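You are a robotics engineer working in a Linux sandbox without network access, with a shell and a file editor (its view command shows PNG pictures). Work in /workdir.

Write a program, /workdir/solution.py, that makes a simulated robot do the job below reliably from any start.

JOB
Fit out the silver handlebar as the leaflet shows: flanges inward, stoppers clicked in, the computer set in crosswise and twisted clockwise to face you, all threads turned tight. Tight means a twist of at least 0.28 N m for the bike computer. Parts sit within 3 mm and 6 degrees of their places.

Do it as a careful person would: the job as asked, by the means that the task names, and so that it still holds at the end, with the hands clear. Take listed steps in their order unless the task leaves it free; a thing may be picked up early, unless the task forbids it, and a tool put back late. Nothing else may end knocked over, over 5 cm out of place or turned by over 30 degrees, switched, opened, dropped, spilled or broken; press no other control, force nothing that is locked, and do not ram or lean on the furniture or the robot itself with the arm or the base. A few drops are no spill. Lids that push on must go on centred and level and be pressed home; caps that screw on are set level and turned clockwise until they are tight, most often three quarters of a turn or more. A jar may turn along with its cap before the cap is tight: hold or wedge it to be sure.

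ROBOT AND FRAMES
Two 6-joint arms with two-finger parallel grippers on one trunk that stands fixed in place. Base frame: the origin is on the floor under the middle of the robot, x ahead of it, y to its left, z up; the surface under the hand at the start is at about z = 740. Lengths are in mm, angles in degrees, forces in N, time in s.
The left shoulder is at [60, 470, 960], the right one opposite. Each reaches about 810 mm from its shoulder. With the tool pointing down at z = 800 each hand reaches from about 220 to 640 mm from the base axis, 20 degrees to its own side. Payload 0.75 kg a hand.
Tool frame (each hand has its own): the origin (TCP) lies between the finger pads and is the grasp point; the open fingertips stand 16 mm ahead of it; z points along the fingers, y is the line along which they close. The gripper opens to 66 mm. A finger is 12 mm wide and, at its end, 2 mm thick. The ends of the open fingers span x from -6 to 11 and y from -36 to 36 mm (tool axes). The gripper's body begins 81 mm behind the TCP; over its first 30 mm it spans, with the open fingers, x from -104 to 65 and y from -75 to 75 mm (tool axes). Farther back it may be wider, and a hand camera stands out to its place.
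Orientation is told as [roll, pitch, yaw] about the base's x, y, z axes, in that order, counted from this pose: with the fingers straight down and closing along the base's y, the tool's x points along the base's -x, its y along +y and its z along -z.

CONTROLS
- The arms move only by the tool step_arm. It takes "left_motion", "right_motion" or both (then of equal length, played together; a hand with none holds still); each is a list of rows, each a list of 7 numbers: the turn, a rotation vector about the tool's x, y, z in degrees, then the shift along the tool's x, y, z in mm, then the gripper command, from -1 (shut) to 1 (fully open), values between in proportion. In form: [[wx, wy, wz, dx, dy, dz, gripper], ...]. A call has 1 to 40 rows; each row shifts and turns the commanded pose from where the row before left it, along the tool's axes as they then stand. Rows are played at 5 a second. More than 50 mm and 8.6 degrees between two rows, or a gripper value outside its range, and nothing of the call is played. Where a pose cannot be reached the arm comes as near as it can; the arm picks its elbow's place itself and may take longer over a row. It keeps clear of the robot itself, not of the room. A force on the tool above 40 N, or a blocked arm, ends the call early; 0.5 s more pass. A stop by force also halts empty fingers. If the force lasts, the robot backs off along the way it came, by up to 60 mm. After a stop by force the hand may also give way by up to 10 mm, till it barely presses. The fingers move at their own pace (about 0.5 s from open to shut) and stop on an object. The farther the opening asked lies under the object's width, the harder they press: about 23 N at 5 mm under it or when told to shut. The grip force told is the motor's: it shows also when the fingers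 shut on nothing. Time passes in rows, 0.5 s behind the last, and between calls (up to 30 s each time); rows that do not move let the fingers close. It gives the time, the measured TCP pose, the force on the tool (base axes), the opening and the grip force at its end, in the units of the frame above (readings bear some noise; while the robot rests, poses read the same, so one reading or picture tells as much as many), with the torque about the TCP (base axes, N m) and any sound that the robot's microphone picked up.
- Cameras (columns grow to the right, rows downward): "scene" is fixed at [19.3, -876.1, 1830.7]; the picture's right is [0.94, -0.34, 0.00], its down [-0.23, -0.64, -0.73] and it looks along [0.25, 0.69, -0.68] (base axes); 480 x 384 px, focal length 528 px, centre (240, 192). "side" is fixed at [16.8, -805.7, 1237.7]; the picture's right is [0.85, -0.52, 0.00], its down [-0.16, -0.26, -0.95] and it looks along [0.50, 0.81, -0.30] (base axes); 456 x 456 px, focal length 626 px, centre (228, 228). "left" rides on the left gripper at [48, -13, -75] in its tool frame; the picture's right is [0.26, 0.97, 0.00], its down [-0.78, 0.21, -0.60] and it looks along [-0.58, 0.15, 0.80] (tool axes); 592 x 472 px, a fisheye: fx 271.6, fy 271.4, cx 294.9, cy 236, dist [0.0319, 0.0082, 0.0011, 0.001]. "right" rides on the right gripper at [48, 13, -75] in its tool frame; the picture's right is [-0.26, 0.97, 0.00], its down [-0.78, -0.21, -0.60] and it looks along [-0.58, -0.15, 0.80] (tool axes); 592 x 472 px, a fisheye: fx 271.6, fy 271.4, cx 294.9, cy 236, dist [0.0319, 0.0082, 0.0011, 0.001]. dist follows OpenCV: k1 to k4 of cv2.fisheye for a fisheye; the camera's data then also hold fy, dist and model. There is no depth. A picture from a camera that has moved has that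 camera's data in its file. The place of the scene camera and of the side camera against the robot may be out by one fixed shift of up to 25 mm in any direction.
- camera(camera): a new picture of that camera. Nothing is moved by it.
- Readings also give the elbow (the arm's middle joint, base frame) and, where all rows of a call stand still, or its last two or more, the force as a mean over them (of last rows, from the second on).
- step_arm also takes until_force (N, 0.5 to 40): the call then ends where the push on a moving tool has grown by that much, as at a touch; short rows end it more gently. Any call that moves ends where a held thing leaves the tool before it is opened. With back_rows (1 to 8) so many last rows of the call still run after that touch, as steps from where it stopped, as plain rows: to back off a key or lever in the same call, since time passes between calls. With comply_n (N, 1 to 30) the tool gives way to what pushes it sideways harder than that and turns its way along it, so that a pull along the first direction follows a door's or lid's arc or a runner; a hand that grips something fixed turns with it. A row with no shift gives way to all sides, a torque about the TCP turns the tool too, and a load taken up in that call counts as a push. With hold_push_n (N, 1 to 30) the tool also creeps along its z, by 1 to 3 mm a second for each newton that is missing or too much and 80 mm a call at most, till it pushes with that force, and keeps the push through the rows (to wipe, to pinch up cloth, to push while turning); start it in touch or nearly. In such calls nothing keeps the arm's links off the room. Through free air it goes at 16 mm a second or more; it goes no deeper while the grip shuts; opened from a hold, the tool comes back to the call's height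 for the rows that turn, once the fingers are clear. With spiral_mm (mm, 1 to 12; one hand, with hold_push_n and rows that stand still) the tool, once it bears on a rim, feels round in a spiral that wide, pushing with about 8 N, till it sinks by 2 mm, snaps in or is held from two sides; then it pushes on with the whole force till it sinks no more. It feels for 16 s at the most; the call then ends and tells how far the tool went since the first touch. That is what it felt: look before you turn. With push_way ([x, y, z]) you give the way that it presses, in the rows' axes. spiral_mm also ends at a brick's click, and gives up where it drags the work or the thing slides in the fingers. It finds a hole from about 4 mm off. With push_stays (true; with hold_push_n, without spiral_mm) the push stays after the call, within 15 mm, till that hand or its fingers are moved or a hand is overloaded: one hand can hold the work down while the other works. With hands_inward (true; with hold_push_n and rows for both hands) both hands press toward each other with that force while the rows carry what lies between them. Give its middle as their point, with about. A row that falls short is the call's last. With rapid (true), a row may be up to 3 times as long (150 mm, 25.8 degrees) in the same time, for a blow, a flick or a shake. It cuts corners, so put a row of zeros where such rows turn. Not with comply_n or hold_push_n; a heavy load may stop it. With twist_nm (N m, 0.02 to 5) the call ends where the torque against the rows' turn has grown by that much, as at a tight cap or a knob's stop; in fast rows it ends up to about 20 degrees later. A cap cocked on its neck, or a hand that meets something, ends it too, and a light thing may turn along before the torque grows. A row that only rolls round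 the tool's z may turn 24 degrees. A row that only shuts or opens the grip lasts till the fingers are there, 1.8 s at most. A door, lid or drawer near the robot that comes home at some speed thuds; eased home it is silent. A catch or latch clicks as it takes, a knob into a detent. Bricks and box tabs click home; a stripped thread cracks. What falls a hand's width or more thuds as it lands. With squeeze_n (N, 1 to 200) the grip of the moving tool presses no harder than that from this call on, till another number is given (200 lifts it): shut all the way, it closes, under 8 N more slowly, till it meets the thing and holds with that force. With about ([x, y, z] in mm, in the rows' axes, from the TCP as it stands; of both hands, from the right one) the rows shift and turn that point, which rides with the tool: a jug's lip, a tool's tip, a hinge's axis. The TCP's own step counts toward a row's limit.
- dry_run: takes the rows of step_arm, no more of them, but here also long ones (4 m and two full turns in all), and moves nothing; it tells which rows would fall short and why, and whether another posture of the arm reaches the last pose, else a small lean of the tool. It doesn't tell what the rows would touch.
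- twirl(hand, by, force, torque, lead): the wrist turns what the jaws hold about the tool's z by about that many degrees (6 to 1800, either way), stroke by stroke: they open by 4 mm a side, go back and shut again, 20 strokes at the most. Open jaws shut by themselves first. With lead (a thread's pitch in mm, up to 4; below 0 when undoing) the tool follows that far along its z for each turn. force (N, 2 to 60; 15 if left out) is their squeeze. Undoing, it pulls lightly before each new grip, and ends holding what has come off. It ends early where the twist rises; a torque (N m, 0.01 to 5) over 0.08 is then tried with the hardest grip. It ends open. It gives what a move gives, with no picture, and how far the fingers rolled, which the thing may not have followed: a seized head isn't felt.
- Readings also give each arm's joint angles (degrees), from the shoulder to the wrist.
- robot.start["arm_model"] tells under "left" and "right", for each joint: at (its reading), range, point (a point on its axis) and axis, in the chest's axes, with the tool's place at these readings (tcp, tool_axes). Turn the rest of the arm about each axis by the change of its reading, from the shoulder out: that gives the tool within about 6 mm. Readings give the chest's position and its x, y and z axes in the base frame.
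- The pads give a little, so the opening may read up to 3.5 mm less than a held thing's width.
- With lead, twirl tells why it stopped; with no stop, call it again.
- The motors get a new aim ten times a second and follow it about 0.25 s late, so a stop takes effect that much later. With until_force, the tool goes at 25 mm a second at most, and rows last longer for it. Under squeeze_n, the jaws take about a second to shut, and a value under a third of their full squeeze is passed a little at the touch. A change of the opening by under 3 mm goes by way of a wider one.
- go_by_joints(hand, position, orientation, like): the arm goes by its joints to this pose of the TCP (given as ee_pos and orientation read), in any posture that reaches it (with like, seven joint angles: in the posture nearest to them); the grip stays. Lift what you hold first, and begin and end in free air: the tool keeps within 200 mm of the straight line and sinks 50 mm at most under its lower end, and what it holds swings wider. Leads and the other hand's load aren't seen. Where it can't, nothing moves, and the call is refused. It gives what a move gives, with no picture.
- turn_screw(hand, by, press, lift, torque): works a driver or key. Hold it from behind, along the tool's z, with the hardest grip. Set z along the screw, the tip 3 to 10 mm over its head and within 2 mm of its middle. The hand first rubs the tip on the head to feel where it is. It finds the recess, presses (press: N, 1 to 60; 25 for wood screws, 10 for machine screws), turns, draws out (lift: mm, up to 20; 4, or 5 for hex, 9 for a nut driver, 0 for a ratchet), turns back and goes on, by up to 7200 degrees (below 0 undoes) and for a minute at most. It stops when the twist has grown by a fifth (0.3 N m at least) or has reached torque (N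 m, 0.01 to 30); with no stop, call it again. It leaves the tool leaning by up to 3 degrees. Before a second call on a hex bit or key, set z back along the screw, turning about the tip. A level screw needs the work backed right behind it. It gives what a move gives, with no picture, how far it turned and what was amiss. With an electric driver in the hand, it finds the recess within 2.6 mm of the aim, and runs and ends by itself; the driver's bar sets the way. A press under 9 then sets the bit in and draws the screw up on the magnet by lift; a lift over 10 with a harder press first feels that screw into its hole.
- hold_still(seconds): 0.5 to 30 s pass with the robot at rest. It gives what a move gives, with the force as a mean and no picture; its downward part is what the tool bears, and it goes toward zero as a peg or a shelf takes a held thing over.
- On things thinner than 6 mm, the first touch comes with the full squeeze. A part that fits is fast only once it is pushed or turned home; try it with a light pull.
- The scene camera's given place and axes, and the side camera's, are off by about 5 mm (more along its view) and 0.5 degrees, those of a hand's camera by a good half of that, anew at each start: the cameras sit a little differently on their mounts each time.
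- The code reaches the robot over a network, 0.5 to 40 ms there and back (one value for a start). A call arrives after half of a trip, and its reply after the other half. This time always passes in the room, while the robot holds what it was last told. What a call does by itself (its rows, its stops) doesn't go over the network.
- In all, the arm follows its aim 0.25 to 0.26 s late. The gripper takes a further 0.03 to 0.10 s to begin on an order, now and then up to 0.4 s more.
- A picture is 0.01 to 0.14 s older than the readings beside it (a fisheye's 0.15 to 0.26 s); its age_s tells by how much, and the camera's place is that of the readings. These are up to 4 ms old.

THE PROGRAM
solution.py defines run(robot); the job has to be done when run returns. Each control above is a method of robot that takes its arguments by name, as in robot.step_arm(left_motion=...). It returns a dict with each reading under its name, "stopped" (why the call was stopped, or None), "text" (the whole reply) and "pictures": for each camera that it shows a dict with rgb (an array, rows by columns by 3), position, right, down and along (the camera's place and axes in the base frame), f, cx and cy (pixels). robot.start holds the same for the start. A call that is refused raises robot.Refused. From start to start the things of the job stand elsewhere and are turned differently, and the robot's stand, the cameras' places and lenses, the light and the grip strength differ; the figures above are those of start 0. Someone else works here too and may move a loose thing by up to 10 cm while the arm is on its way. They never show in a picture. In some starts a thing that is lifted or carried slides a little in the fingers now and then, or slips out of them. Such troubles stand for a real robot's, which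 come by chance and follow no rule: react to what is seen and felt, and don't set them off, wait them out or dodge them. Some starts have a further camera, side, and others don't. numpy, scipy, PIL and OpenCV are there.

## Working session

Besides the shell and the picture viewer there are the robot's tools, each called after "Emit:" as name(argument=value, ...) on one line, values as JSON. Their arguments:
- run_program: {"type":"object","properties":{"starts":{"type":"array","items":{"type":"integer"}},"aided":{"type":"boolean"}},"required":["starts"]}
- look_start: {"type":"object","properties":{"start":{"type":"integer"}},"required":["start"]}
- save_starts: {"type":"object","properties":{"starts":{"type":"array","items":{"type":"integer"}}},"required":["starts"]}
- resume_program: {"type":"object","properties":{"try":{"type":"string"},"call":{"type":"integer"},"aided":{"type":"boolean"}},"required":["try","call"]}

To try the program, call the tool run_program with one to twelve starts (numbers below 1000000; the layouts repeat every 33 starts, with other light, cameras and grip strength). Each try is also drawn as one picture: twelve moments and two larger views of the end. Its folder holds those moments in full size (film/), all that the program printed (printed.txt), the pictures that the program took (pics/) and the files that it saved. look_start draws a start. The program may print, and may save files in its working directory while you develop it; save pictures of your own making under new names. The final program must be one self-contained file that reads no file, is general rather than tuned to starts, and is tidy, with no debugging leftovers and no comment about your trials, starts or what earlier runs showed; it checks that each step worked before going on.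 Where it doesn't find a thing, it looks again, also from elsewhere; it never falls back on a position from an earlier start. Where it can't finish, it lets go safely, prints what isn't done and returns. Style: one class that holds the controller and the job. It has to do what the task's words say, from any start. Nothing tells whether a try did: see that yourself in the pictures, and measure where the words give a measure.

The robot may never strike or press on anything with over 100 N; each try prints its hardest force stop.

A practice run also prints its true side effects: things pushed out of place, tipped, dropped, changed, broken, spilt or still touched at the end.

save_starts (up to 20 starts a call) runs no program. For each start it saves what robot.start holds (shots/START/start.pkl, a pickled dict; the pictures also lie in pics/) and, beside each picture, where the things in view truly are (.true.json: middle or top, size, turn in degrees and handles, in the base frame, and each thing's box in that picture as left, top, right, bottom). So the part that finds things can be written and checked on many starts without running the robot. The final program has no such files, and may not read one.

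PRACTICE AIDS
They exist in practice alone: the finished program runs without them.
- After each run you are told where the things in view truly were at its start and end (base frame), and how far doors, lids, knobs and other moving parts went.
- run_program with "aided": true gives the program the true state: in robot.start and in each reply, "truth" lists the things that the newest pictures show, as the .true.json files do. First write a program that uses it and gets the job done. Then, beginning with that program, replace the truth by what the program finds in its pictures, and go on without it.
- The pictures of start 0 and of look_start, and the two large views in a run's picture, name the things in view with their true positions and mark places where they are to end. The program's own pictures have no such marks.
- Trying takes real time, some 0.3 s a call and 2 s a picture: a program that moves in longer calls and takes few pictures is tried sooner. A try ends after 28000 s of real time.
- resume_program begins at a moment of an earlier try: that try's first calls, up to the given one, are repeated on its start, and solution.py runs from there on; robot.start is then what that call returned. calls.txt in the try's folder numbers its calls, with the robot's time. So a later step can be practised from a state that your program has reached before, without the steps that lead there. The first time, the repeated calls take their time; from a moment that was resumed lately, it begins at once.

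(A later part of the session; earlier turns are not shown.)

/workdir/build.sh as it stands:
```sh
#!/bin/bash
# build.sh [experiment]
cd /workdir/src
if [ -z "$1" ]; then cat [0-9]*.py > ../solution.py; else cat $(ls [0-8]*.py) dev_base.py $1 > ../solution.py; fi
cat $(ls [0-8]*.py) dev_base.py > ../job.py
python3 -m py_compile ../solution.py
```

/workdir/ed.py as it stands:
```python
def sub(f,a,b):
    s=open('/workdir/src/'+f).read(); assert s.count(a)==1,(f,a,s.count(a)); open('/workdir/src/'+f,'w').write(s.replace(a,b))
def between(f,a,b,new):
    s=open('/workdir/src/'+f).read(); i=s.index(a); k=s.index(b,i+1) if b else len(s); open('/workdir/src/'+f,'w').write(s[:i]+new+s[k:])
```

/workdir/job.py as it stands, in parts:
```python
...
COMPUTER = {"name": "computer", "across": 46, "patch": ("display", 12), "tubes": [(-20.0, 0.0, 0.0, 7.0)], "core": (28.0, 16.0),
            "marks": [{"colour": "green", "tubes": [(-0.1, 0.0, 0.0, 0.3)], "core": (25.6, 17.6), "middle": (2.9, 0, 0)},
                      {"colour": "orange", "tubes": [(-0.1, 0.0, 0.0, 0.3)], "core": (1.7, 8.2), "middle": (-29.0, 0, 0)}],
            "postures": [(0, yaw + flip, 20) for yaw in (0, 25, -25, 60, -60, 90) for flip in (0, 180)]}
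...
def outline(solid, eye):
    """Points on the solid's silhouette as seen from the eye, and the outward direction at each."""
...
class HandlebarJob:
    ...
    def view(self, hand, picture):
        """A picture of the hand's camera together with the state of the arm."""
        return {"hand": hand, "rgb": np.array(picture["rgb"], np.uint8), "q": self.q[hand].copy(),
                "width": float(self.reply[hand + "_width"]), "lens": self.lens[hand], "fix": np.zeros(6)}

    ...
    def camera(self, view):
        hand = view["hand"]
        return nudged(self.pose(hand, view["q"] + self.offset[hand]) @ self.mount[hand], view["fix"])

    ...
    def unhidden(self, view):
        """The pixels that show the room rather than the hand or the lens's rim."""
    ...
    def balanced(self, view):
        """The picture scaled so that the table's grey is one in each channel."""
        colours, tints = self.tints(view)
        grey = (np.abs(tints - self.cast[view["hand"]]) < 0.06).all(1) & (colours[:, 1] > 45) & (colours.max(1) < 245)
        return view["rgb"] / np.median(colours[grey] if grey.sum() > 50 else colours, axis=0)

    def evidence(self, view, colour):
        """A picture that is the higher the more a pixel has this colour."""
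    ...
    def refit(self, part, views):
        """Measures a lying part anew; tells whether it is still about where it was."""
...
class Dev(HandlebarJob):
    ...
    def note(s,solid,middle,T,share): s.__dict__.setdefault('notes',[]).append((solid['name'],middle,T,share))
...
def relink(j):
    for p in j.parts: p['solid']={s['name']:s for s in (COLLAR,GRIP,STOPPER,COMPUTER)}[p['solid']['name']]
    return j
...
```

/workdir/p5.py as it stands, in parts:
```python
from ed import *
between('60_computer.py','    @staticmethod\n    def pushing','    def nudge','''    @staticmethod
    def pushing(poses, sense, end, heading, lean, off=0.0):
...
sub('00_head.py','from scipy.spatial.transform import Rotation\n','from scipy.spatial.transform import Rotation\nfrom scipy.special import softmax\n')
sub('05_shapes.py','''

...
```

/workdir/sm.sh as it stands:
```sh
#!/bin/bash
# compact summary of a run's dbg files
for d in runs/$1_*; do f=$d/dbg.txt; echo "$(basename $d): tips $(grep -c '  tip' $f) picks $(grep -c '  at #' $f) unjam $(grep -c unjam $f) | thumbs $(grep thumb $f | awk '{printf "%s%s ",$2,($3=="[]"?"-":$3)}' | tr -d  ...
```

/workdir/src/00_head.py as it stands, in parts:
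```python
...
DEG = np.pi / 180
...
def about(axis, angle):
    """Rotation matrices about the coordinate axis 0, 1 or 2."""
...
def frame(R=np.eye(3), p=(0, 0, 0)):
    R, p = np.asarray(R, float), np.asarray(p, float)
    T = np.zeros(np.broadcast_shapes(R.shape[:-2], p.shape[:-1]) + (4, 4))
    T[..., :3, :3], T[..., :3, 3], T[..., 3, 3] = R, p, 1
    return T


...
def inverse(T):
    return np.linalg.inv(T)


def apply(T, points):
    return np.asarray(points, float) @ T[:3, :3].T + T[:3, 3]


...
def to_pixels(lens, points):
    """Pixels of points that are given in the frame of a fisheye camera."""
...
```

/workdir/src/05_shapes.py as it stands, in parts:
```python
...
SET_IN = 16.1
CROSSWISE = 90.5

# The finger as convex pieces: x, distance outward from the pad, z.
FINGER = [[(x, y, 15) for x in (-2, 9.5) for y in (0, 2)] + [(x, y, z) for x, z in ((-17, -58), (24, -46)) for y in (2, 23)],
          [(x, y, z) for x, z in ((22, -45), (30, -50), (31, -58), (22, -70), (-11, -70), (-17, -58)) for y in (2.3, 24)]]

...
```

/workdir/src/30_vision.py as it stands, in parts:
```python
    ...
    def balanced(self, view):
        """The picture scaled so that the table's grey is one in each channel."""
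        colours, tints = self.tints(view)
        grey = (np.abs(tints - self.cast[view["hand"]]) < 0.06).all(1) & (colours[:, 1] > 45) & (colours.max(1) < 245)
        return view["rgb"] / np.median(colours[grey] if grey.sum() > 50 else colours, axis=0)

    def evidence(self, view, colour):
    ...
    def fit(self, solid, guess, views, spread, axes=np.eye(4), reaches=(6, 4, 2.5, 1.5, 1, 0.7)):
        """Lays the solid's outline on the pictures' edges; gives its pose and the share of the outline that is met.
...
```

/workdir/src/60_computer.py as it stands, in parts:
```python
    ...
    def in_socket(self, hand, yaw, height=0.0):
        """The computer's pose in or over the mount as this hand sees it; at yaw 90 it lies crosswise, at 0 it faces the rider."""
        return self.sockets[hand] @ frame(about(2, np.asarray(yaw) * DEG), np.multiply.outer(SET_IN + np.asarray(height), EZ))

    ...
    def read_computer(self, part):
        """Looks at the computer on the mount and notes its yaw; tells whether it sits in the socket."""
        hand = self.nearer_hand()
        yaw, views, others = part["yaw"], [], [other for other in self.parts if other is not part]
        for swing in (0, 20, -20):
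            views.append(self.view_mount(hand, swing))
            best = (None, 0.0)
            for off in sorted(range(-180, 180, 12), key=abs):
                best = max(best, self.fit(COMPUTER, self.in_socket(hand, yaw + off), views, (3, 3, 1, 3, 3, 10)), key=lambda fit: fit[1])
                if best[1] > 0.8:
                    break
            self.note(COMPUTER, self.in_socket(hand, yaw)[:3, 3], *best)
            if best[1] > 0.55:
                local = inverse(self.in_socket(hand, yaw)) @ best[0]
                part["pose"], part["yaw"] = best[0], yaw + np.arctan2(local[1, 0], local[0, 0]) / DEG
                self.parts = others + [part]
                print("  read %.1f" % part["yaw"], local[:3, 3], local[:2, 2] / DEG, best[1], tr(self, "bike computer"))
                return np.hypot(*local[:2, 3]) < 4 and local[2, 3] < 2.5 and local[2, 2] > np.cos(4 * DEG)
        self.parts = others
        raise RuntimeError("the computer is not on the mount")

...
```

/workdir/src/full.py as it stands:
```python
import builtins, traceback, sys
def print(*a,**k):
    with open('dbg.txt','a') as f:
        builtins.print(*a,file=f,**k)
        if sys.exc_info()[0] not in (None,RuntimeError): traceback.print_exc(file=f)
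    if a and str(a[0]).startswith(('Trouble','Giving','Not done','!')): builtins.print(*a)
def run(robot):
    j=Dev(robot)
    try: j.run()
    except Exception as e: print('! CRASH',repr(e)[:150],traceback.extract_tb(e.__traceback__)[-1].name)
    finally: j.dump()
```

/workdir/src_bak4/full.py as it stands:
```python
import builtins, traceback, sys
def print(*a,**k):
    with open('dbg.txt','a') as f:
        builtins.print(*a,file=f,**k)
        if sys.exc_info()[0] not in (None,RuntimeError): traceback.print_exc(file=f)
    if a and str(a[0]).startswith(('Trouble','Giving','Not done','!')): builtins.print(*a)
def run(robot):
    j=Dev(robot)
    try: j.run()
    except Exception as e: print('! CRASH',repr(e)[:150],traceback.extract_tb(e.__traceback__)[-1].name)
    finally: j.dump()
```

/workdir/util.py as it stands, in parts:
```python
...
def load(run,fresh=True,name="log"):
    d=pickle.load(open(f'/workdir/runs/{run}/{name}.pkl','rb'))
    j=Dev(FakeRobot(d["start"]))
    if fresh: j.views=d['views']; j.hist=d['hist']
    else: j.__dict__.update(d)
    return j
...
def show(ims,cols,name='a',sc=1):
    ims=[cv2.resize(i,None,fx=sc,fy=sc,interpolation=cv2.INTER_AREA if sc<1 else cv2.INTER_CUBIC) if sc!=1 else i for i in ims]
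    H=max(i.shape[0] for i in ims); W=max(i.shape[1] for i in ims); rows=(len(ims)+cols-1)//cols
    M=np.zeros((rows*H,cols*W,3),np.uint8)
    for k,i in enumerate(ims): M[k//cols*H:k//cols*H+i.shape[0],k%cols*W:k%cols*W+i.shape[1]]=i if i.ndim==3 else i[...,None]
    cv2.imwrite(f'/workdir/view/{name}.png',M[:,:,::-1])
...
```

Emit:
run_program(starts=[50,90,59,62,64,85])

```text
start 50: the program ran to its end; ended at 1129 s after 815 calls; force stops 0; side effects: none; picture: runs/045_start50/film.png
truly, at the start (base frame, mm): lock collar middle [365.0, 382.0, 772.0], turned 169.0 degrees; lock collar middle [333.0, 197.0, 772.0], turned -10.0 degrees; flanged grip middle [349.0, 289.0, 772.0], turned -14.0 degrees; lock collar middle [428.0, -164.0, 772.0], turned 153.0 degrees; lock collar middle [346.0, -333.0, 772.0], turned -26.0 degrees; flanged grip middle [387.0, -249.0, 772.0], turned -30.0 degrees; bar end stopper middle [253.0, 73.0, 753.0], turned 95.0 degrees; bar end stopper middle [448.0, -88.0, 753.0], turned 100.0 degrees; bike computer middle [295.0, -24.0, 750.0], turned -8.0 degrees; left grip rest middle [342.0, 252.0, 756.0], turned -100.0 degrees; handlebar leaflet middle [624.0, 38.0, 873.0], turned -82.0 degrees; right grip rest middle [371.0, -282.0, 756.0], turned -116.0 degrees
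truly, at the end (base frame, mm): lock collar middle [477.0, 216.0, 865.0], turned 6.0 degrees; lock collar middle [464.0, 339.0, 865.0], turned -174.0 degrees; flanged grip middle [471.0, 277.0, 865.0], turned -174.0 degrees; lock collar middle [477.0, -246.0, 865.0], turned 174.0 degrees; lock collar middle [465.0, -368.0, 865.0], turned 174.0 degrees; flanged grip middle [471.0, -307.0, 865.0], turned 174.0 degrees; bar end stopper middle [464.0, -369.0, 865.0], turned -6.0 degrees; bike computer middle [568.0, -15.0, 888.0], turned -179.0 degrees; finned pad middle [400.0, -561.0, 771.0], turned -90.0 degrees; finned pad middle [400.0, -613.0, 771.0], turned -90.0 degrees; pad board middle [400.0, -585.0, 752.0], turned -90.0 degrees; cassette lockring middle [298.0, 672.0, 765.0], turned -90.0 degrees; right grip rest middle [369.0, -282.0, 756.0], turned -116.0 degrees; eleven tooth sprocket middle [298.0, 757.0, 766.0], turned -90.0 degrees; left grip rest middle [342.0, 253.0, 756.0], turned -100.0 degrees; spacer board middle [370.0, 800.0, 754.0], turned -90.0 degrees
Trouble: the grip slipped out of the left hand.
Trouble: the computer has not settled into the socket.
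Trouble: the computer has not settled into the socket.
Trouble: the computer has not settled into the socket.
Trouble: the computer has not settled into the socket.
Trouble: the computer has not settled into the socket.
Not done: the computer.

start 90: the program ran to its end; ended at 587 s after 406 calls; force stops 0; side effects: none; picture: runs/045_start90/film.png
truly, at the start (base frame, mm): lock collar middle [400.0, 299.0, 772.0], turned -168.0 degrees; lock collar middle [444.0, 116.0, 772.0], turned 14.0 degrees; flanged grip middle [422.0, 207.0, 772.0], turned 9.0 degrees; lock collar middle [320.0, -224.0, 772.0], turned -178.0 degrees; lock collar middle [332.0, -412.0, 772.0], turned 4.0 degrees; flanged grip middle [326.0, -319.0, 772.0], turned -1.0 degrees; bar end stopper middle [281.0, 14.0, 753.0], turned 60.0 degrees; bar end stopper middle [445.0, -217.0, 753.0], turned 95.0 degrees; bike computer middle [322.0, -132.0, 750.0], turned 100.0 degrees; left grip rest middle [430.0, 171.0, 756.0], turned -76.0 degrees; right grip rest middle [328.0, -355.0, 756.0], turned -86.0 degrees; handlebar leaflet middle [630.0, -193.0, 873.0], turned -96.0 degrees
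truly, at the end (base frame, mm): lock collar middle [477.0, 116.0, 865.0], turned 6.0 degrees; lock collar middle [464.0, 238.0, 865.0], turned 6.0 degrees; flanged grip middle [471.0, 177.0, 865.0], turned 6.0 degrees; lock collar middle [477.0, -346.0, 865.0], turned -6.0 degrees; lock collar middle [464.0, -468.0, 865.0], turned 174.0 degrees; flanged grip middle [471.0, -407.0, 865.0], turned 175.0 degrees; bar end stopper middle [464.0, 239.0, 865.0], turned -174.0 degrees; bar end stopper middle [464.0, -469.0, 865.0], turned -6.0 degrees; bike computer middle [568.0, -115.0, 887.0], turned -89.0 degrees; cassette lockring middle [298.0, 572.0, 765.0], turned -90.0 degrees; sprocket spacer middle [380.0, 592.0, 767.0], turned -90.0 degrees; eleven tooth sprocket middle [298.0, 657.0, 766.0], turned -90.0 degrees; sprocket spacer middle [450.0, 556.0, 767.0], turned -90.0 degrees; right grip rest middle [328.0, -356.0, 756.0], turned -87.0 degrees; finned pad middle [400.0, -661.0, 771.0], turned -90.0 degrees; sprocket spacer middle [450.0, 628.0, 767.0], turned -90.0 degrees

start 59: the program ran to its end; ended at 641 s after 454 calls; force stops 0; side effects: none; picture: runs/045_start59/film.png
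truly, at the start (base frame, mm): lock collar middle [467.0, 419.0, 772.0], turned 178.0 degrees; lock collar middle [464.0, 231.0, 772.0], turned -1.0 degrees; flanged grip middle [465.0, 324.0, 772.0], turned -5.0 degrees; lock collar middle [499.0, -66.0, 772.0], turned 177.0 degrees; lock collar middle [494.0, -254.0, 772.0], turned -1.0 degrees; flanged grip middle [496.0, -161.0, 772.0], turned -6.0 degrees; bar end stopper middle [332.0, 417.0, 753.0], turned -170.0 degrees; bar end stopper middle [332.0, -190.0, 753.0], turned 13.0 degrees; bike computer middle [317.0, 81.0, 750.0], turned -43.0 degrees; left grip rest middle [465.0, 287.0, 756.0], turned -91.0 degrees; right grip rest middle [496.0, -198.0, 756.0], turned -91.0 degrees
truly, at the end (base frame, mm): lock collar middle [527.0, 266.0, 865.0], turned 6.0 degrees; lock collar middle [514.0, 388.0, 865.0], turned 6.0 degrees; flanged grip middle [521.0, 327.0, 865.0], turned 6.0 degrees; lock collar middle [527.0, -196.0, 865.0], turned 174.0 degrees; lock collar middle [514.0, -318.0, 865.0], turned -6.0 degrees; flanged grip middle [521.0, -257.0, 865.0], turned 174.0 degrees; bar end stopper middle [514.0, 389.0, 865.0], turned 6.0 degrees; bar end stopper middle [514.0, -319.0, 865.0], turned 174.0 degrees; bike computer middle [618.0, 35.0, 887.0], turned -89.0 degrees; finned pad middle [450.0, -511.0, 771.0], turned -90.0 degrees; finned pad middle [450.0, -563.0, 771.0], turned -90.0 degrees; pad board middle [450.0, -535.0, 752.0], turned -90.0 degrees; cassette lockring middle [348.0, 722.0, 765.0], turned -90.0 degrees; left grip rest middle [465.0, 287.0, 756.0], turned -91.0 degrees; sprocket spacer middle [430.0, 742.0, 767.0], turned -90.0 degrees; sprocket spacer middle [500.0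, 706.0, 767.0], turned -90.0 degrees

start 62: the program ran to its end; ended at 612 s after 444 calls; force stops 0; side effects: none; picture: runs/045_start62/film.png
truly, at the start (base frame, mm): lock collar middle [383.0, 309.0, 772.0], turned 177.0 degrees; lock collar middle [377.0, 121.0, 772.0], turned -2.0 degrees; flanged grip middle [380.0, 214.0, 772.0], turned -6.0 degrees; lock collar middle [494.0, -140.0, 772.0], turned 164.0 degrees; lock collar middle [447.0, -322.0, 772.0], turned -15.0 degrees; flanged grip middle [470.0, -231.0, 772.0], turned -19.0 degrees; bar end stopper middle [465.0, 193.0, 753.0], turned -18.0 degrees; bar end stopper middle [298.0, -108.0, 753.0], turned 153.0 degrees; bike computer middle [294.0, 88.0, 750.0], turned 1.0 degrees; left grip rest middle [379.0, 177.0, 756.0], turned -92.0 degrees; right grip rest middle [461.0, -267.0, 756.0], turned -105.0 degrees; handlebar leaflet middle [719.0, 72.0, 873.0], turned -96.0 degrees
truly, at the end (base frame, mm): lock collar middle [527.0, 266.0, 865.0], turned 6.0 degrees; lock collar middle [514.0, 388.0, 865.0], turned 7.0 degrees; flanged grip middle [521.0, 327.0, 865.0], turned -174.0 degrees; lock collar middle [527.0, -196.0, 865.0], turned -6.0 degrees; lock collar middle [514.0, -318.0, 865.0], turned -6.0 degrees; flanged grip middle [521.0, -257.0, 865.0], turned 174.0 degrees; bar end stopper middle [514.0, 389.0, 865.0], turned 6.0 degrees; bar end stopper middle [514.0, -319.0, 865.0], turned -6.0 degrees; bike computer middle [618.0, 35.0, 887.0], turned -88.0 degrees; finned pad middle [450.0, -511.0, 771.0], turned -90.0 degrees; finned pad middle [450.0, -563.0, 771.0], turned -90.0 degrees; pad board middle [450.0, -535.0, 752.0], turned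 -90.0 degrees; cassette lockring middle [348.0, 722.0, 765.0], turned -90.0 degrees; right grip rest middle [463.0, -267.0, 756.0], turned -105.0 degrees; left grip rest middle [378.0, 177.0, 756.0], turned -92.0 degrees

start 64: the program ran to its end; ended at 608 s after 434 calls; force stops 0; side effects: none; picture: runs/045_start64/film.png
truly, at the start (base frame, mm): lock collar middle [452.0, 276.0, 772.0], turned -169.0 degrees; lock collar middle [492.0, 92.0, 772.0], turned 12.0 degrees; flanged grip middle [472.0, 184.0, 772.0], turned 8.0 degrees; lock collar middle [400.0, -208.0, 772.0], turned 179.0 degrees; lock collar middle [400.0, -396.0, 772.0], turned 0.0 degrees; flanged grip middle [400.0, -303.0, 772.0], turned -4.0 degrees; bar end stopper middle [327.0, 168.0, 753.0], turned -71.0 degrees; bar end stopper middle [330.0, -325.0, 753.0], turned -156.0 degrees; bike computer middle [493.0, -281.0, 750.0], turned -97.0 degrees; left grip rest middle [480.0, 148.0, 756.0], turned -78.0 degrees; right grip rest middle [400.0, -340.0, 756.0], turned -90.0 degrees; handlebar leaflet middle [721.0, -88.0, 873.0], turned -90.0 degrees
truly, at the end (base frame, mm): lock collar middle [527.0, 116.0, 865.0], turned 6.0 degrees; lock collar middle [514.0, 238.0, 865.0], turned 6.0 degrees; flanged grip middle [521.0, 177.0, 865.0], turned 6.0 degrees; lock collar middle [527.0, -346.0, 865.0], turned -6.0 degrees; lock collar middle [514.0, -468.0, 865.0], turned -6.0 degrees; flanged grip middle [521.0, -407.0, 865.0], turned -6.0 degrees; bar end stopper middle [514.0, 239.0, 865.0], turned -174.0 degrees; bar end stopper middle [514.0, -469.0, 865.0], turned 174.0 degrees; bike computer middle [618.0, -115.0, 887.0], turned -91.0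 degrees; cassette lockring middle [348.0, 572.0, 765.0], turned -90.0 degrees; eleven tooth sprocket middle [348.0, 657.0, 766.0], turned -90.0 degrees; right grip rest middle [401.0, -340.0, 756.0], turned -90.0 degrees; finned pad middle [450.0, -661.0, 771.0], turned -90.0 degrees; finned pad middle [450.0, -713.0, 771.0], turned -90.0 degrees; twelve tooth sprocket middle [348.0, 742.0, 765.0], turned -90.0 degrees; pad board middle [450.0, -685.0, 752.0], turned -90.0 degrees

start 85: the program ran to its end; ended at 597 s after 442 calls; force stops 0; side effects: none; picture: runs/045_start85/film.png
truly, at the start (base frame, mm): lock collar middle [467.0, 311.0, 772.0], turned -173.0 degrees; lock collar middle [494.0, 125.0, 772.0], turned 8.0 degrees; flanged grip middle [481.0, 217.0, 772.0], turned 4.0 degrees; lock collar middle [400.0, -158.0, 772.0], turned 179.0 degrees; lock collar middle [400.0, -346.0, 772.0], turned 0.0 degrees; flanged grip middle [400.0, -253.0, 772.0], turned -4.0 degrees; bar end stopper middle [317.0, 189.0, 753.0], turned -169.0 degrees; bar end stopper middle [482.0, -383.0, 753.0], turned -11.0 degrees; bike computer middle [311.0, -280.0, 750.0], turned -155.0 degrees; left grip rest middle [486.0, 181.0, 756.0], turned -82.0 degrees; right grip rest middle [400.0, -290.0, 756.0], turned -90.0 degrees
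truly, at the end (base frame, mm): lock collar middle [527.0, 166.0, 865.0], turned 6.0 degrees; lock collar middle [514.0, 288.0, 865.0], turned 6.0 degrees; flanged grip middle [521.0, 227.0, 865.0], turned 6.0 degrees; lock collar middle [527.0, -296.0, 865.0], turned -6.0 degrees; lock collar middle [514.0, -418.0, 865.0], turned -5.0 degrees; flanged grip middle [521.0, -357.0, 865.0], turned 174.0 degrees; bar end stopper middle [514.0, 289.0, 865.0], turned 6.0 degrees; bar end stopper middle [514.0, -419.0, 865.0], turned -6.0 degrees; bike computer middle [618.0, -65.0, 887.0], turned -89.0 degrees; cassette lockring middle [348.0, 622.0, 765.0], turned -90.0 degrees; finned pad middle [450.0, -611.0, 771.0], turned -90.0 degrees; finned pad middle [450.0, -663.0, 771.0], turned -90.0 degrees; sprocket spacer middle [500.0, 606.0, 767.0], turned -90.0 degrees; pad board middle [450.0, -635.0, 752.0], turned -90.0 degrees; right grip rest middle [402.0, -290.0, 756.0], turned -90.0 degrees; spacer board middle [420.0, 750.0, 754.0], turned -90.0 degrees
```

```bash
cd /workdir; ./sm.sh 045; sed -n '/step8/,$p' runs/045_start50/dbg.txt | cut -c1-200; grep -h "socket\|read" runs/045_start{90,59,62,64,85}/dbg.txt | grep -v tw | cut -c1-90
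```

```text
045_start50: tips 9 picks 15 unjam 1 | thumbs 9snap 9snap  | gaps 4.8 1.4 1.1 2.5 1.4 5.1 0.3 5.0 1.3 0.9 2.0 1.7 5.1 0.3  | over 12 reads -86.0 -85.9 90.9 90.7 89.4 89.3 92.7 92.7 90.5 
045_start59: tips 9 picks 9 unjam 2 | thumbs 9snap 9snap  | gaps 3.0 1.3 -0.2 1.6 1.3 6.4 0.3 7.1 0.8 0.6 1.8 1.2 4.8 0.8  | over 2 reads 90.4 3.5 0.4 
045_start62: tips 8 picks 9 unjam 1 | thumbs 9snap 9snap  | gaps 5.1 1.0 1.9 3.8 1.5 6.2 0.1 5.4 1.2 -0.4 1.2 1.4 5.7 0.1  | over 4 reads 92.0 7.1 2.1 
045_start64: tips 8 picks 9 unjam 0 | thumbs 9snap 9snap  | gaps 5.0 0.9 0.1 2.9 1.7 6.5 0.1 4.2 1.4 -0.1 2.9 1.5 6.0 0.2  | over 3 reads 89.1 69.7 -1.0 
045_start85: tips 8 picks 9 unjam 1 | thumbs 9snap 9snap  | gaps 4.5 0.9 -0.7 2.0 1.4 6.6 0.5 6.0 0.9 0.4 2.6 1.4 5.4 0.4  | over 3 reads 90.7 63.9 0.7 
045_start90: tips 8 picks 9 unjam 2 | thumbs 9snap 9snap  | gaps 5.9 1.3 0.1 4.3 1.6 3.7 0.2 5.6 0.9 1.3 1.4 1.2 3.9 -0.1  | over 2 reads 90.7 0.6 
MARK step8 call 420 t 606.3
  socket right [566.54 -16.54 881.3 ] 0.91785717
  socket left [565.46 -19.51 881.01] 0.86195284
  refit computer 0.84 0.84
  refit computer 0.71 0.63
  at #442 [-0.38  0.03  0.12 -0.11  0.11 -0.19] F [-0.1, 1.3, 0.3] w 62.4
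  hold computer 0.74 [ 1.75 -1.28  1.48] 2
  socket left [565.68 -19.54 880.78] 0.83908045
  over 12 #452 [ 0.87  0.51 -0.51 -0.07 -0.12  0.04] F [3.1, -2.0, 0.8] w 45.0
  hold computer 0.84 [-2.99 -1.06  5.71] 0
  over 12 #461 [ 0.35  0.43  0.89 -0.48  0.13  0.58] F [6.1, -3.8, 8.7] w 45.0
  hold computer 0.83 [-1.03 -0.04 -0.36] 3
  read -86.0 [-9.19 -4.47  1.97] [-0.43  0.18] 0.8333333 None
Trouble: the computer has not settled into the socket.
  read -85.9 [9.23 4.04 1.99] [ 0.56 -0.29] 0.8333333 None
  refit computer 0.83 0.83
  refit computer 0.83 0.83
  at #524 [-1.36 -0.79  0.15 -0.4   0.2   0.29] F [0.8, -0.2, -1.4] w 61.8
  socket right [566.32 -16.8  881.52] 0.9257951
  refit computer 0.64 0.63
  refit computer 0.83 0.83
  at #546 [ 0.79  0.48  0.37  0.15 -0.1  -0.15] F [1.6, 0.5, -4.4] w 62.1
  hold computer 0.81 [-0.39 -0.72  0.74] 8
  socket right [566.3  -16.84 881.5 ] 0.7767522
  over 12 #554 [ 0.65 -0.22  0.19  0.09 -0.09 -0.24] F [5.2, 3.6, -0.9] w 45.7
  hold computer 0.82 [ 0.07 -0.01 -0.11] 0
  over 12 #557 [-0.12 -0.16 -0.11  0.02  0.27 -0.12] F [0.8, 0.0, 1.6] w 45.7
  hold computer 0.82 [ 0.02 -0.   -0.03] 0
  read 90.9 [-4.06 -0.74  0.77] [-5.4   0.02] 0.8333333 None
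Trouble: the computer has not settled into the socket.
  read 90.7 [-4.21 -0.65  0.84] [-5.39  0.03] 0.8333333 None
  refit computer 0.83 0.83
  refit computer 0.83 0.83
  at #619 [ 0.31  0.1  -0.88  0.21 -0.15 -0.03] F [6.2, 4.5, -0.2] w 61.9
  hold computer 0.74 [ 0.68  1.25 -0.52] 2
  socket right [566.45 -16.91 881.5 ] 0.0020055862
  over 8 #626 [ 1.35  0.51  0.42 -0.02  0.18  0.12] F [9.1, 5.6, -1.1] w 45.9
  hold computer 0.81 [-0.21  0.32  0.31] 6
  over 8 #635 [-0.62 -0.15 -2.01  0.03  0.09  0.07] F [5.7, 4.4, 1.7] w 45.9
  hold computer 0.81 [-0.02  0.13  0.01] 2
  read 89.4 [-2.15  0.23  0.82] [-7.4  -2.01] 0.8333333 None
Trouble: the computer has not settled into the socket.
  read 89.3 [-2.21  0.57  0.69] [-7.28 -2.26] 0.8333333 None
  refit computer 0.83 0.83
  refit computer 0.83 0.83
  at #695 [ 0.28  0.73  0.1   0.46 -0.07  0.34] F [8.6, 5.1, -1.0] w 61.9
  hold computer 0.76 [ 0.54  1.18 -0.09] 3
  socket right [566.3  -16.84 881.5 ] 0.0
  over 8 #704 [-0.24 -0.51 -0.3  -0.02  0.13  0.19] F [7.9, 4.4, -1.4] w 46.3
  hold computer 0.81 [-0.17  0.28  0.27] 5
  over 8 #713 [-0.62  0.64  0.69  0.    0.11 -0.06] F [-6.2, -4.4, 0.0] w 46.0
  hold computer 0.82 [ 0.02  0.1  -0.01] 2
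  over 8 #721 [ 0.19 -0.22 -0.17  0.15  0.26 -0.28] F [-5.2, -4.2, -0.5] w 46.0
  hold computer 0.80 [ 0.01  0.03 -0.01] 0
  read 92.7 [-4.56 -2.35  0.75] [-0.48 -2.34] 0.8333333 None
Trouble: the computer has not settled into the socket.
  read 92.7 [-4.54 -2.11  0.62] [-0.51 -2.33] 0.8333333 None
  refit computer 0.83 0.83
  refit computer 0.83 0.82
  at #782 [ 0.07 -0.7  -0.02  0.05  0.11 -0.04] F [6.8, 4.1, -0.5] w 62.2
  hold computer 0.81 [-1.16  1.11 -0.26] 4
  socket right [566.3  -16.84 881.5 ] 0.0
  over 6 #789 [ 0.21 -0.49  1.33 -0.07  0.3   0.05] F [9.4, 5.8, -2.2] w 45.8
  hold computer 0.81 [-0.05  0.06  0.1 ] 1
  over 6 #798 [ 0.85  0.78  3.16 -0.04 -0.24  0.31] F [-6.4, -4.2, -0.3] w 45.8
  hold computer 0.81 [-0.01 -0.01  0.02] 0
  over 6 #807 [-1.05 -0.74 -0.2  -0.41  0.21  0.12] F [-3.4, -2.6, -2.4] w 45.8
  hold computer 0.82 [-0.01 -0.01  0.02] 0
  read 90.5 [-5.62 -0.43 -0.19] [ 0.27 -0.19] 0.8333333 None
Trouble: the computer has not settled into the socket.
Not done: the computer.
  socket right [ 568.97 -120.06  881.59] 0.9074733
  socket right [ 568.93 -120.08  881.63] 0.6614987
  read 90.7 [ 0.39 -0.22 -0.1 ] [ 0.23 -0.29] 1.0 None
  socket left [621.14  35.02 882.69] 0.80689657
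  socket left [621.14  35.1  882.69] 0.7688679
  read 90.4 [ 0.24 -0.1   0.02] [ 0.06 -0.15] 1.0 None
  read 3.5 [-0.76  0.35 -0.47] [ 0.29 -0.1 ] 1.0 None
  socket left [615.38  34.08 883.02] 0.84013605
  socket left [615.34  34.1  883.05] 0.5595506
  read 92.0 [-0.28 -0.26  0.14] [ 0.01 -0.17] 1.0 None
  read 7.1 [-0.23  0.19 -0.42] [ 0.31 -0.1 ] 1.0 None
  socket right [ 616.74 -116.7   883.07] 0.9270073
  socket right [ 616.68 -116.73  883.14] 0.5976471
  read 89.1 [ 0.33 -0.06  0.02] [0.29 0.21] 1.0 None
  read 69.7 [-0.03  0.11  0.04] [0.28 0.21] 1.0 None
  socket right [617.8  -68.11 883.46] 0.86531985
  socket right [617.55 -68.22 883.57] 0.7026859
  read 90.7 [ 0.08 -0.01  0.19] [-0.21 -0.01] 1.0 None
  read 63.9 [-0.26  0.27 -0.04] [ 0.05 -0.12] 1.0 None
```

```bash
cd /workdir && cat > t42.py <<'E'
from util import *
j=relink(load('045_start50',fresh=False)); P=lambda *a:sys.stdout.write(' '.join(map(str,a))+'\n')
for n in j.notes:
    if n[0]=='computer': P(n[1].round(),n[2][:3,3].round(1),'yaw %.0f'%(np.arctan2(n[2][1,0],n[2][0,0])/DEG),'%.2f'%n[3])
P([(v['n'],v['hand'][0],v['call']) for v in j.views])
E
python3 t42.py | cut -c1-1800 | head -12; python3 t42.py | tail -1 | cut -c1-1500
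```

```text
[294. -21. 756.] [293.7 -24.7 760.8] yaw 82 0.85
[293. -21. 756.] [293.6 -25.4 761.3] yaw 82 0.79
[294. -25. 761.] [295.9 -15.6 764.4] yaw 82 0.84
[296. -16. 764.] [292.9  -8.6 766.4] yaw 82 0.71
[562. -18. 925.] [561.3 -18.  922.2] yaw 93 0.74
[563. -19. 907.] [562.2 -24.8 904.4] yaw 91 0.84
[562. -19. 903.] [562.1 -19.7 904. ] yaw 90 0.83
[567. -17. 897.] [571.  -25.7 899.4] yaw -86 0.83
[567. -17. 897.] [571.2 -25.5 899.4] yaw -86 0.83
[571. -25. 899.] [570.3 -26.4 899.7] yaw -87 0.83
[570. -26. 900.] [570.5 -26.6 899.8] yaw -87 0.83
[ 295. -195.  760.] [ 293.5 -199.6  762.3] yaw 93 0.64
[(0, 'r', 3), (1, 'l', 4), (2, 'r', 7), (3, 'l', 8), (4, 'r', 11), (5, 'l', 12), (6, 'r', 15), (7, 'l', 16), (8, 'r', 19), (9, 'l', 20), (10, 'r', 23), (11, 'l', 24), (12, 'r', 27), (13, 'l', 28), (14, 'r', 31), (15, 'l', 32), (16, 'r', 35), (17, 'l', 36), (18, 'r', 39), (19, 'l', 40), (20, 'r', 44), (21, 'r', 47), (22, 'r', 50), (23, 'r', 54), (24, 'r', 57), (25, 'r', 65), (26, 'r', 75), (27, 'r', 85), (28, 'r', 96), (29, 'r', 99), (30, 'r', 102), (31, 'r', 112), (32, 'r', 117), (33, 'r', 131), (34, 'r', 134), (35, 'r', 137), (36, 'r', 144), (37, 'r', 154), (38, 'r', 159), (39, 'r', 168), (40, 'r', 171), (41, 'r', 174), (42, 'r', 182), (43, 'r', 192), (44, 'r', 204), (45, 'r', 212), (46, 'l', 216), (47, 'l', 219), (48, 'l', 222), (49, 'l', 225), (50, 'l', 228), (51, 'l', 236), (52, 'l', 243), (53, 'l', 252), (54, 'l', 262), (55, 'l', 265), (56, 'l', 268), (57, 'r', 280), (58, 'l', 281), (59, 'r', 284), (60, 'l', 285), (61, 'r', 288), (62, 'l', 289), (63, 'r', 292), (64, 'l', 293), (65, 'r', 296), (66, 'l', 297), (67, 'r', 300), (68, 'l', 301), (69, 'r', 304), (70, 'l', 305), (71, 'r', 308), (72, 'l', 309), (73, 'r', 312), (74, 'l', 313), (75, 'r', 316), (76, 'l', 317), (77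, 'l', 321), (78, 'l', 324), (79, 'l', 332), (80, 'l', 339), (81, 'l', 352), (82, 'l', 355), (83, 'l', 358), (84, 'l', 366), (85, 'l', 371), (86, 'l', 376), (87, 'l', 387), (88, 'l', 391), (89, 'l', 394), (90, 'l', 403), (91, 'l', 412), (92, 'l', 420), (93, 'r', 424), (94, 'r', 427), (95, 'l', 431), (96, 'l
```

```bash
cd /workdir && cat t24.py; cat >> t42.py <<'E'
V=[v for v in j.views if 430<v['call']<480]; P([(v['n'],v['hand'],v['call']) for v in V])
show([v['rgb'] for v in V[1:9]],4,sc=.8)
E
python3 t42.py | tail -1
```

```text
from util import *
j=relink(load(sys.argv[1],fresh=False)); a,b=map(int,sys.argv[2:4]); ims=[]
for v in j.views:
    if a<=v['call']<=b:
        im=bright(v['rgb'],.6)[60:420,100:500].copy(); cv2.putText(im,'%d #%d %s'%(v['n'],v['call'],v['hand']),(2,12),0,.45,(255,255,0),1); ims.append(im)
        if len(sys.argv)>4: print(v['n'],[(t['centre'],t['yaw'],t['tilt']) for t in v['truth'] if sys.argv[4] in t['name']])
show(ims,min(len(ims),4),'a',.9)
[(95, 'left', 431), (96, 'left', 434), (97, 'left', 437), (98, 'left', 440), (99, 'left', 448), (100, 'left', 454), (101, 'left', 463), (102, 'right', 469), (103, 'right', 473), (104, 'left', 474), (105, 'right', 477), (106, 'left', 478)]
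```

View /workdir/view/a.png

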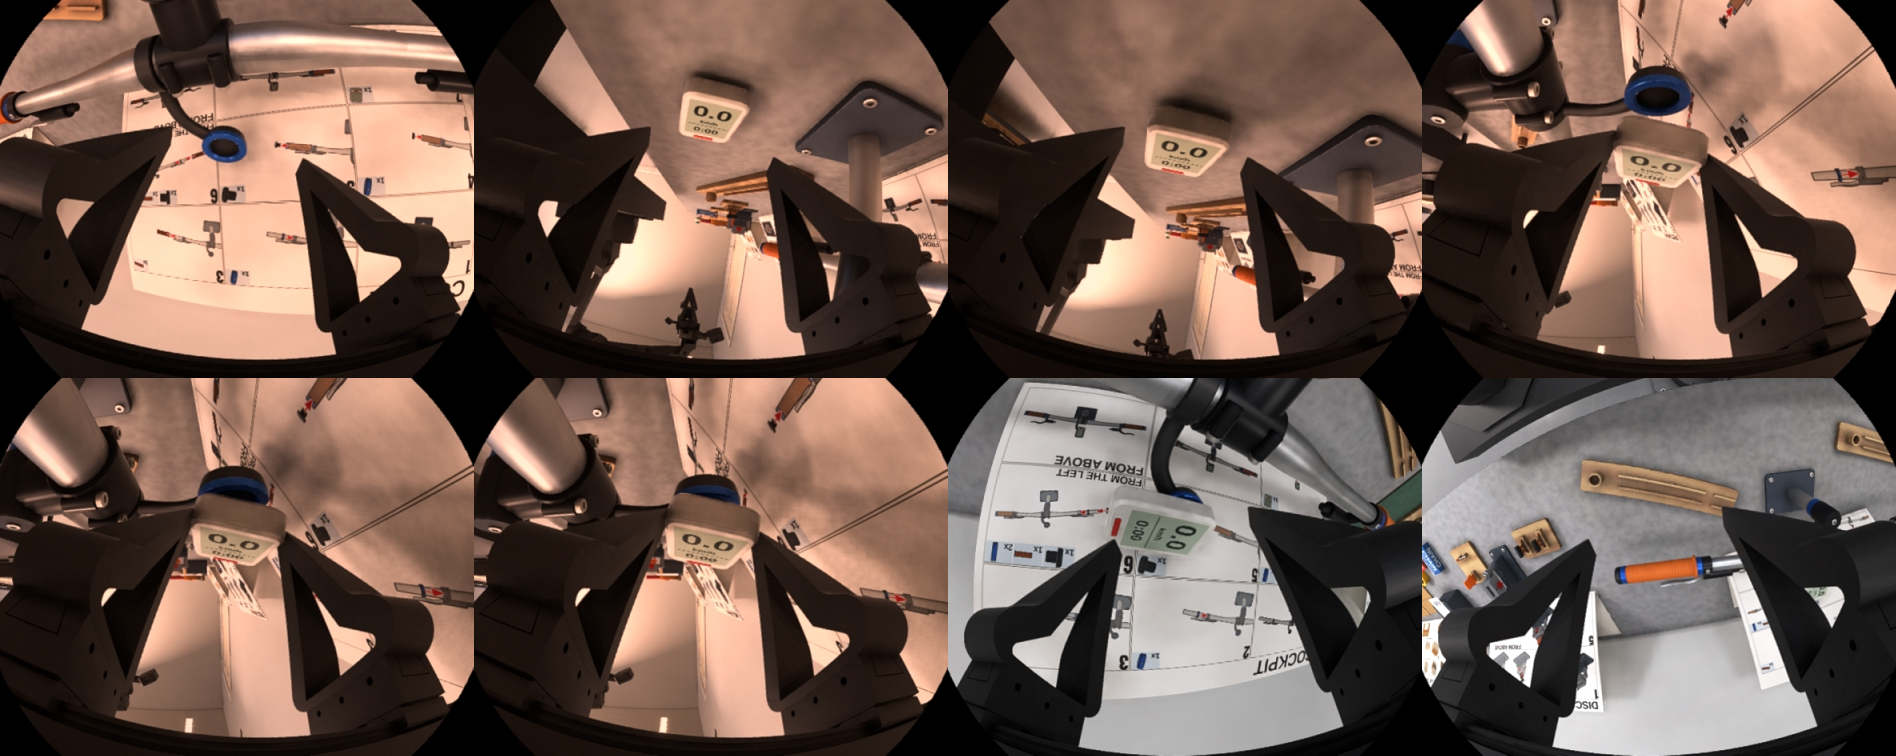

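```bash
cd /workdir && cat >> t42.py <<'E'
ims=[]; N=[n for n in j.notes if n[0]=='computer']
for k,n in ((97,2),(98,3),(99,4),(100,5)):
    v=j.views[k]; b=j.balanced(v); L=inverse(j.camera(v))@N[n][2]; c=to_pixels(v['lens'],L[:3,3]).astype(int); sl=np.s_[c[1]-60:c[1]+50,c[0]-70:c[0]+70]
    im=cv2.resize(np.clip(b[sl]*130,0,255).astype(np.uint8),None,fx=3,fy=3,interpolation=cv2.INTER_CUBIC)
    for m in COMPUTER['marks']:
        for p in (to_pixels(v['lens'],apply(L,outline(m,inverse(L)[:3,3])[0]))-c+(70,60)+.5)*3: cv2.circle(im,(int(p[0]),int(p[1])),1,(255,0,255),-1)
    ims+=[im]+[cv2.resize((j.evidence(v,e)[sl]*255).astype(np.uint8),None,fx=3,fy=3) for e in ('green','orange')]
    u=v['rgb'][j.unhidden(v)>0].astype(float)+1
    P([(lo,np.median(np.log(u[:,:2]/u[:,1:])[(u[:,1]>lo)&(u[:,1]<lo+20)],axis=0).round(2).tolist()) for lo in range(40,220,25)])
show(ims,3)
E
python3 t42.py | tail -4
```

```text
[(40, [0.23, 0.06]), (65, [0.31, 0.18]), (90, [0.3, 0.17]), (115, [0.29, 0.17]), (140, [0.28, 0.16]), (165, [0.28, 0.18]), (190, [0.24, 0.16]), (215, [0.14, 0.17])]
[(40, [0.32, 0.19]), (65, [0.3, 0.18]), (90, [0.3, 0.18]), (115, [0.29, 0.17]), (140, [0.28, 0.17]), (165, [0.28, 0.19]), (190, [0.24, 0.16]), (215, [0.13, 0.17])]
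[(40, [0.32, 0.17]), (65, [0.31, 0.19]), (90, [0.29, 0.18]), (115, [0.3, 0.18]), (140, [0.3, 0.18]), (165, [0.29, 0.18]), (190, [0.26, 0.15]), (215, [0.15, 0.16])]
[(40, [0.34, 0.2]), (65, [0.31, 0.19]), (90, [0.3, 0.18]), (115, [0.3, 0.18]), (140, [0.29, 0.18]), (165, [0.27, 0.16]), (190, [0.26, 0.16]), (215, [0.14, 0.14])]
```

View /workdir/view/a.png

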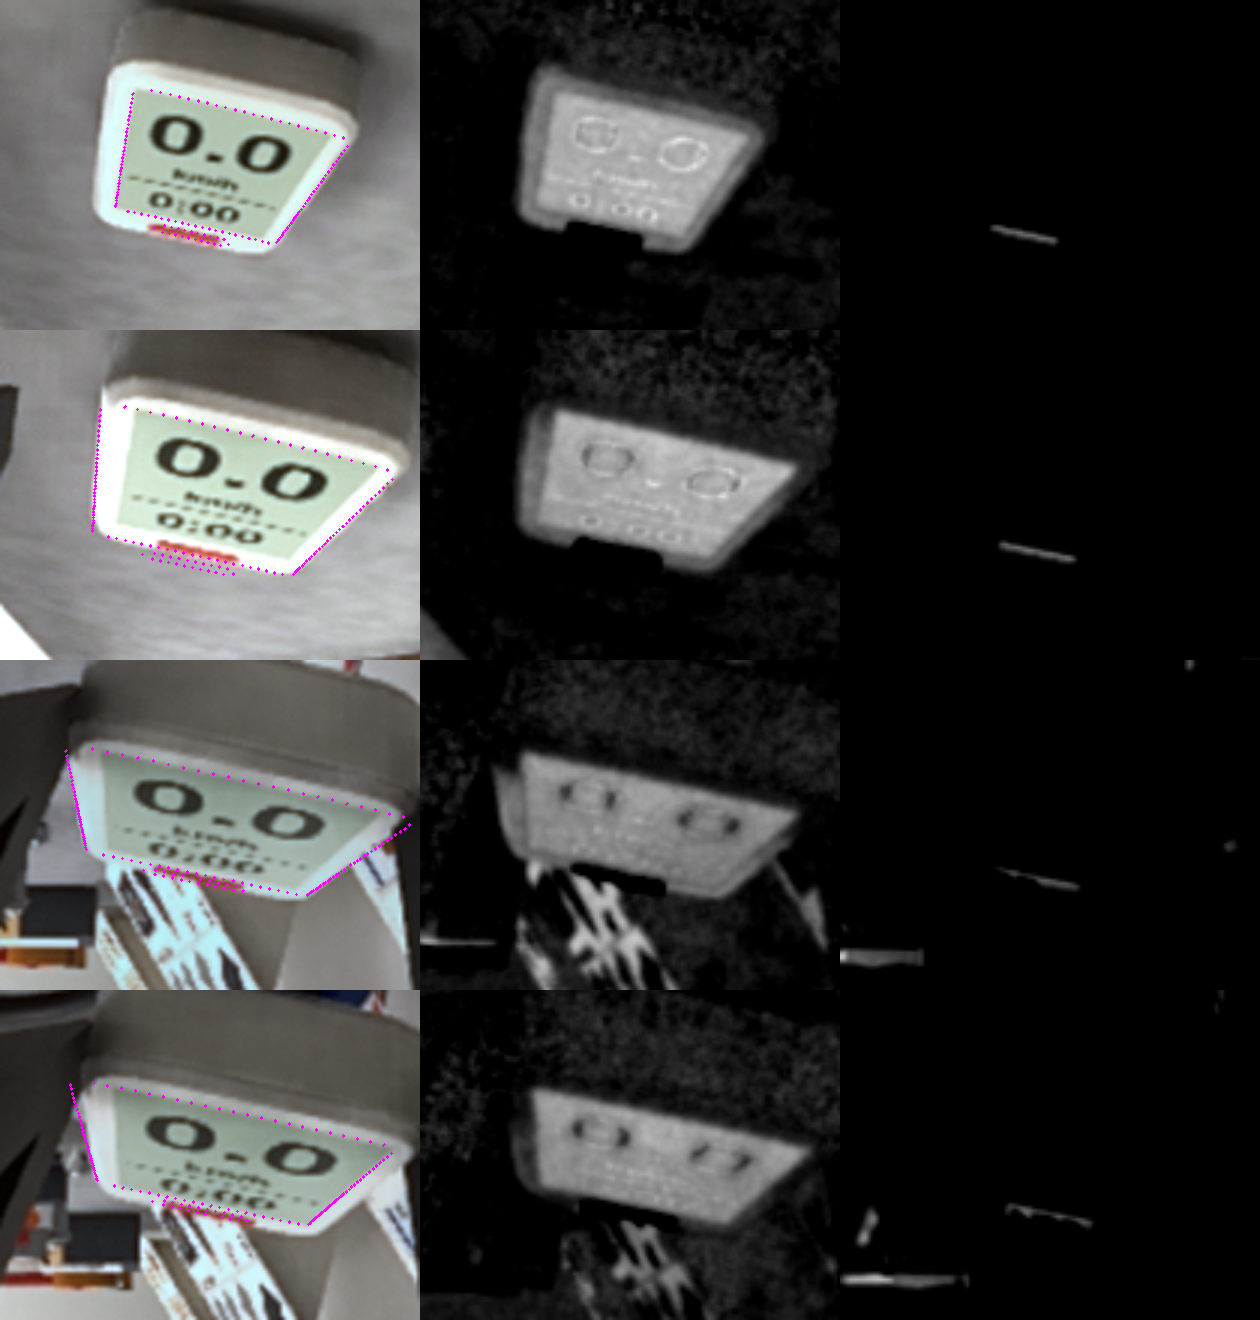

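```bash
cd /workdir && cat > /tmp/e.py <<'E'
from ed import *
sub('30_vision.py','''        """The picture scaled so that the table's grey is one in each channel."""''','''        """The picture scaled so that the table's grey is one in each channel; a clipped channel counts as the brightest."""''')
sub('30_vision.py','''        return view["rgb"] / np.median(colours[grey] if grey.sum() > 50 else colours, axis=0)
''','''        rgb = view["rgb"] / np.median(colours[grey] if grey.sum() > 50 else colours, axis=0)
        return rgb + np.clip((view["rgb"] - np.float32(240)) / 10, 0, 1) * (rgb.max(2, keepdims=True) - rgb)
''')
sub('60_computer.py','''            self.note(COMPUTER, self.in_socket(hand, yaw)[:3, 3], *best)
            if best[1] > 0.55:
''','''            self.note(COMPUTER, self.in_socket(hand, yaw)[:3, 3], *best)
            if best[1] > 0.55:
                best = max(best, self.fit(COMPUTER, best[0] @ END_FOR_END, views, (3, 3, 1, 3, 3, 10)), key=lambda fit: fit[1])
''')
sub('05_shapes.py','''CROSSWISE = 90.5
''','''CROSSWISE = 90.5

# Half a turn of the computer about the middle of its display.
END_FOR_END = frame(about(2, np.pi), (5.8, 0, 0))
''')
E
PYTHONPATH=. python3 /tmp/e.py; ./build.sh full.py; cat > t42.py <<'E'
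from util import *
j=relink(load('045_start50',fresh=False)); P=lambda *a:sys.stdout.write(' '.join(map(str,a))+'\n')
N=[n for n in j.notes if n[0]=='computer']; part={'solid':COMPUTER,'pose':N[1][2]}; ims=[]
for ks in ([97],[97,98]):
    j.refit(part,[j.views[k] for k in ks]); P(part['pose'][:3,3],j.notes[-1][3])
for k in (97,98,99,100):
    v=j.views[k]; L=inverse(j.camera(v))@N[k-95][2]; c=to_pixels(v['lens'],L[:3,3]).astype(int); sl=np.s_[c[1]-60:c[1]+50,c[0]-70:c[0]+70]
    ims+=[cv2.resize((j.evidence(v,e)[sl]*255).astype(np.uint8),None,fx=2,fy=2) for e in ('green',)]
show(ims,4)
j.view_mount=lambda h,s:j.views[102]; part['yaw']=90.5; P(j.read_computer(part),part['yaw'],part['pose'][:3,3])
E
python3 t42.py; tail -3 dbg.txt
```

```text
  refit computer 1.00 1.00
[293.87 -27.09 757.77] 1.0
  refit computer 0.97 0.94
[293.78 -27.6  757.32] 0.969697
  read 93.7 [-15.02  -4.31   2.44] [ 0.04 -0.09] 1.0 None
False 93.6690936214372 [570.65 -31.85 900.04]tail: cannot open 'dbg.txt' for reading: No such file or directory
```

View /workdir/view/a.png

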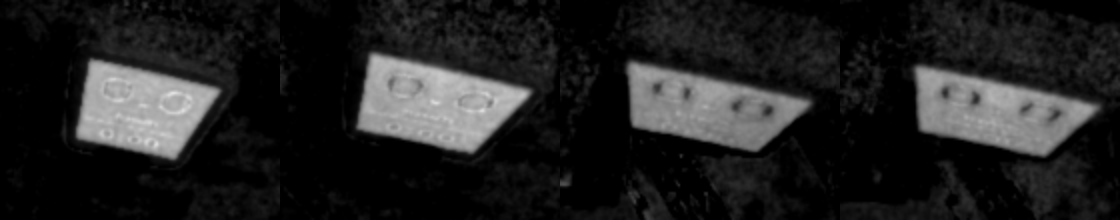

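```bash
cd /workdir && sed -i 's/np.hypot(\*local\[:2, 3\]) < 4 and local\[2, 3\] < 2.5/np.hypot(*local[:2, 3]) < 3 and local[2, 3] < 2/' src/60_computer.py && ./build.sh full.py && grep -c "< 3 and local\[2, 3\] < 2" solution.py
```

```text
1
```

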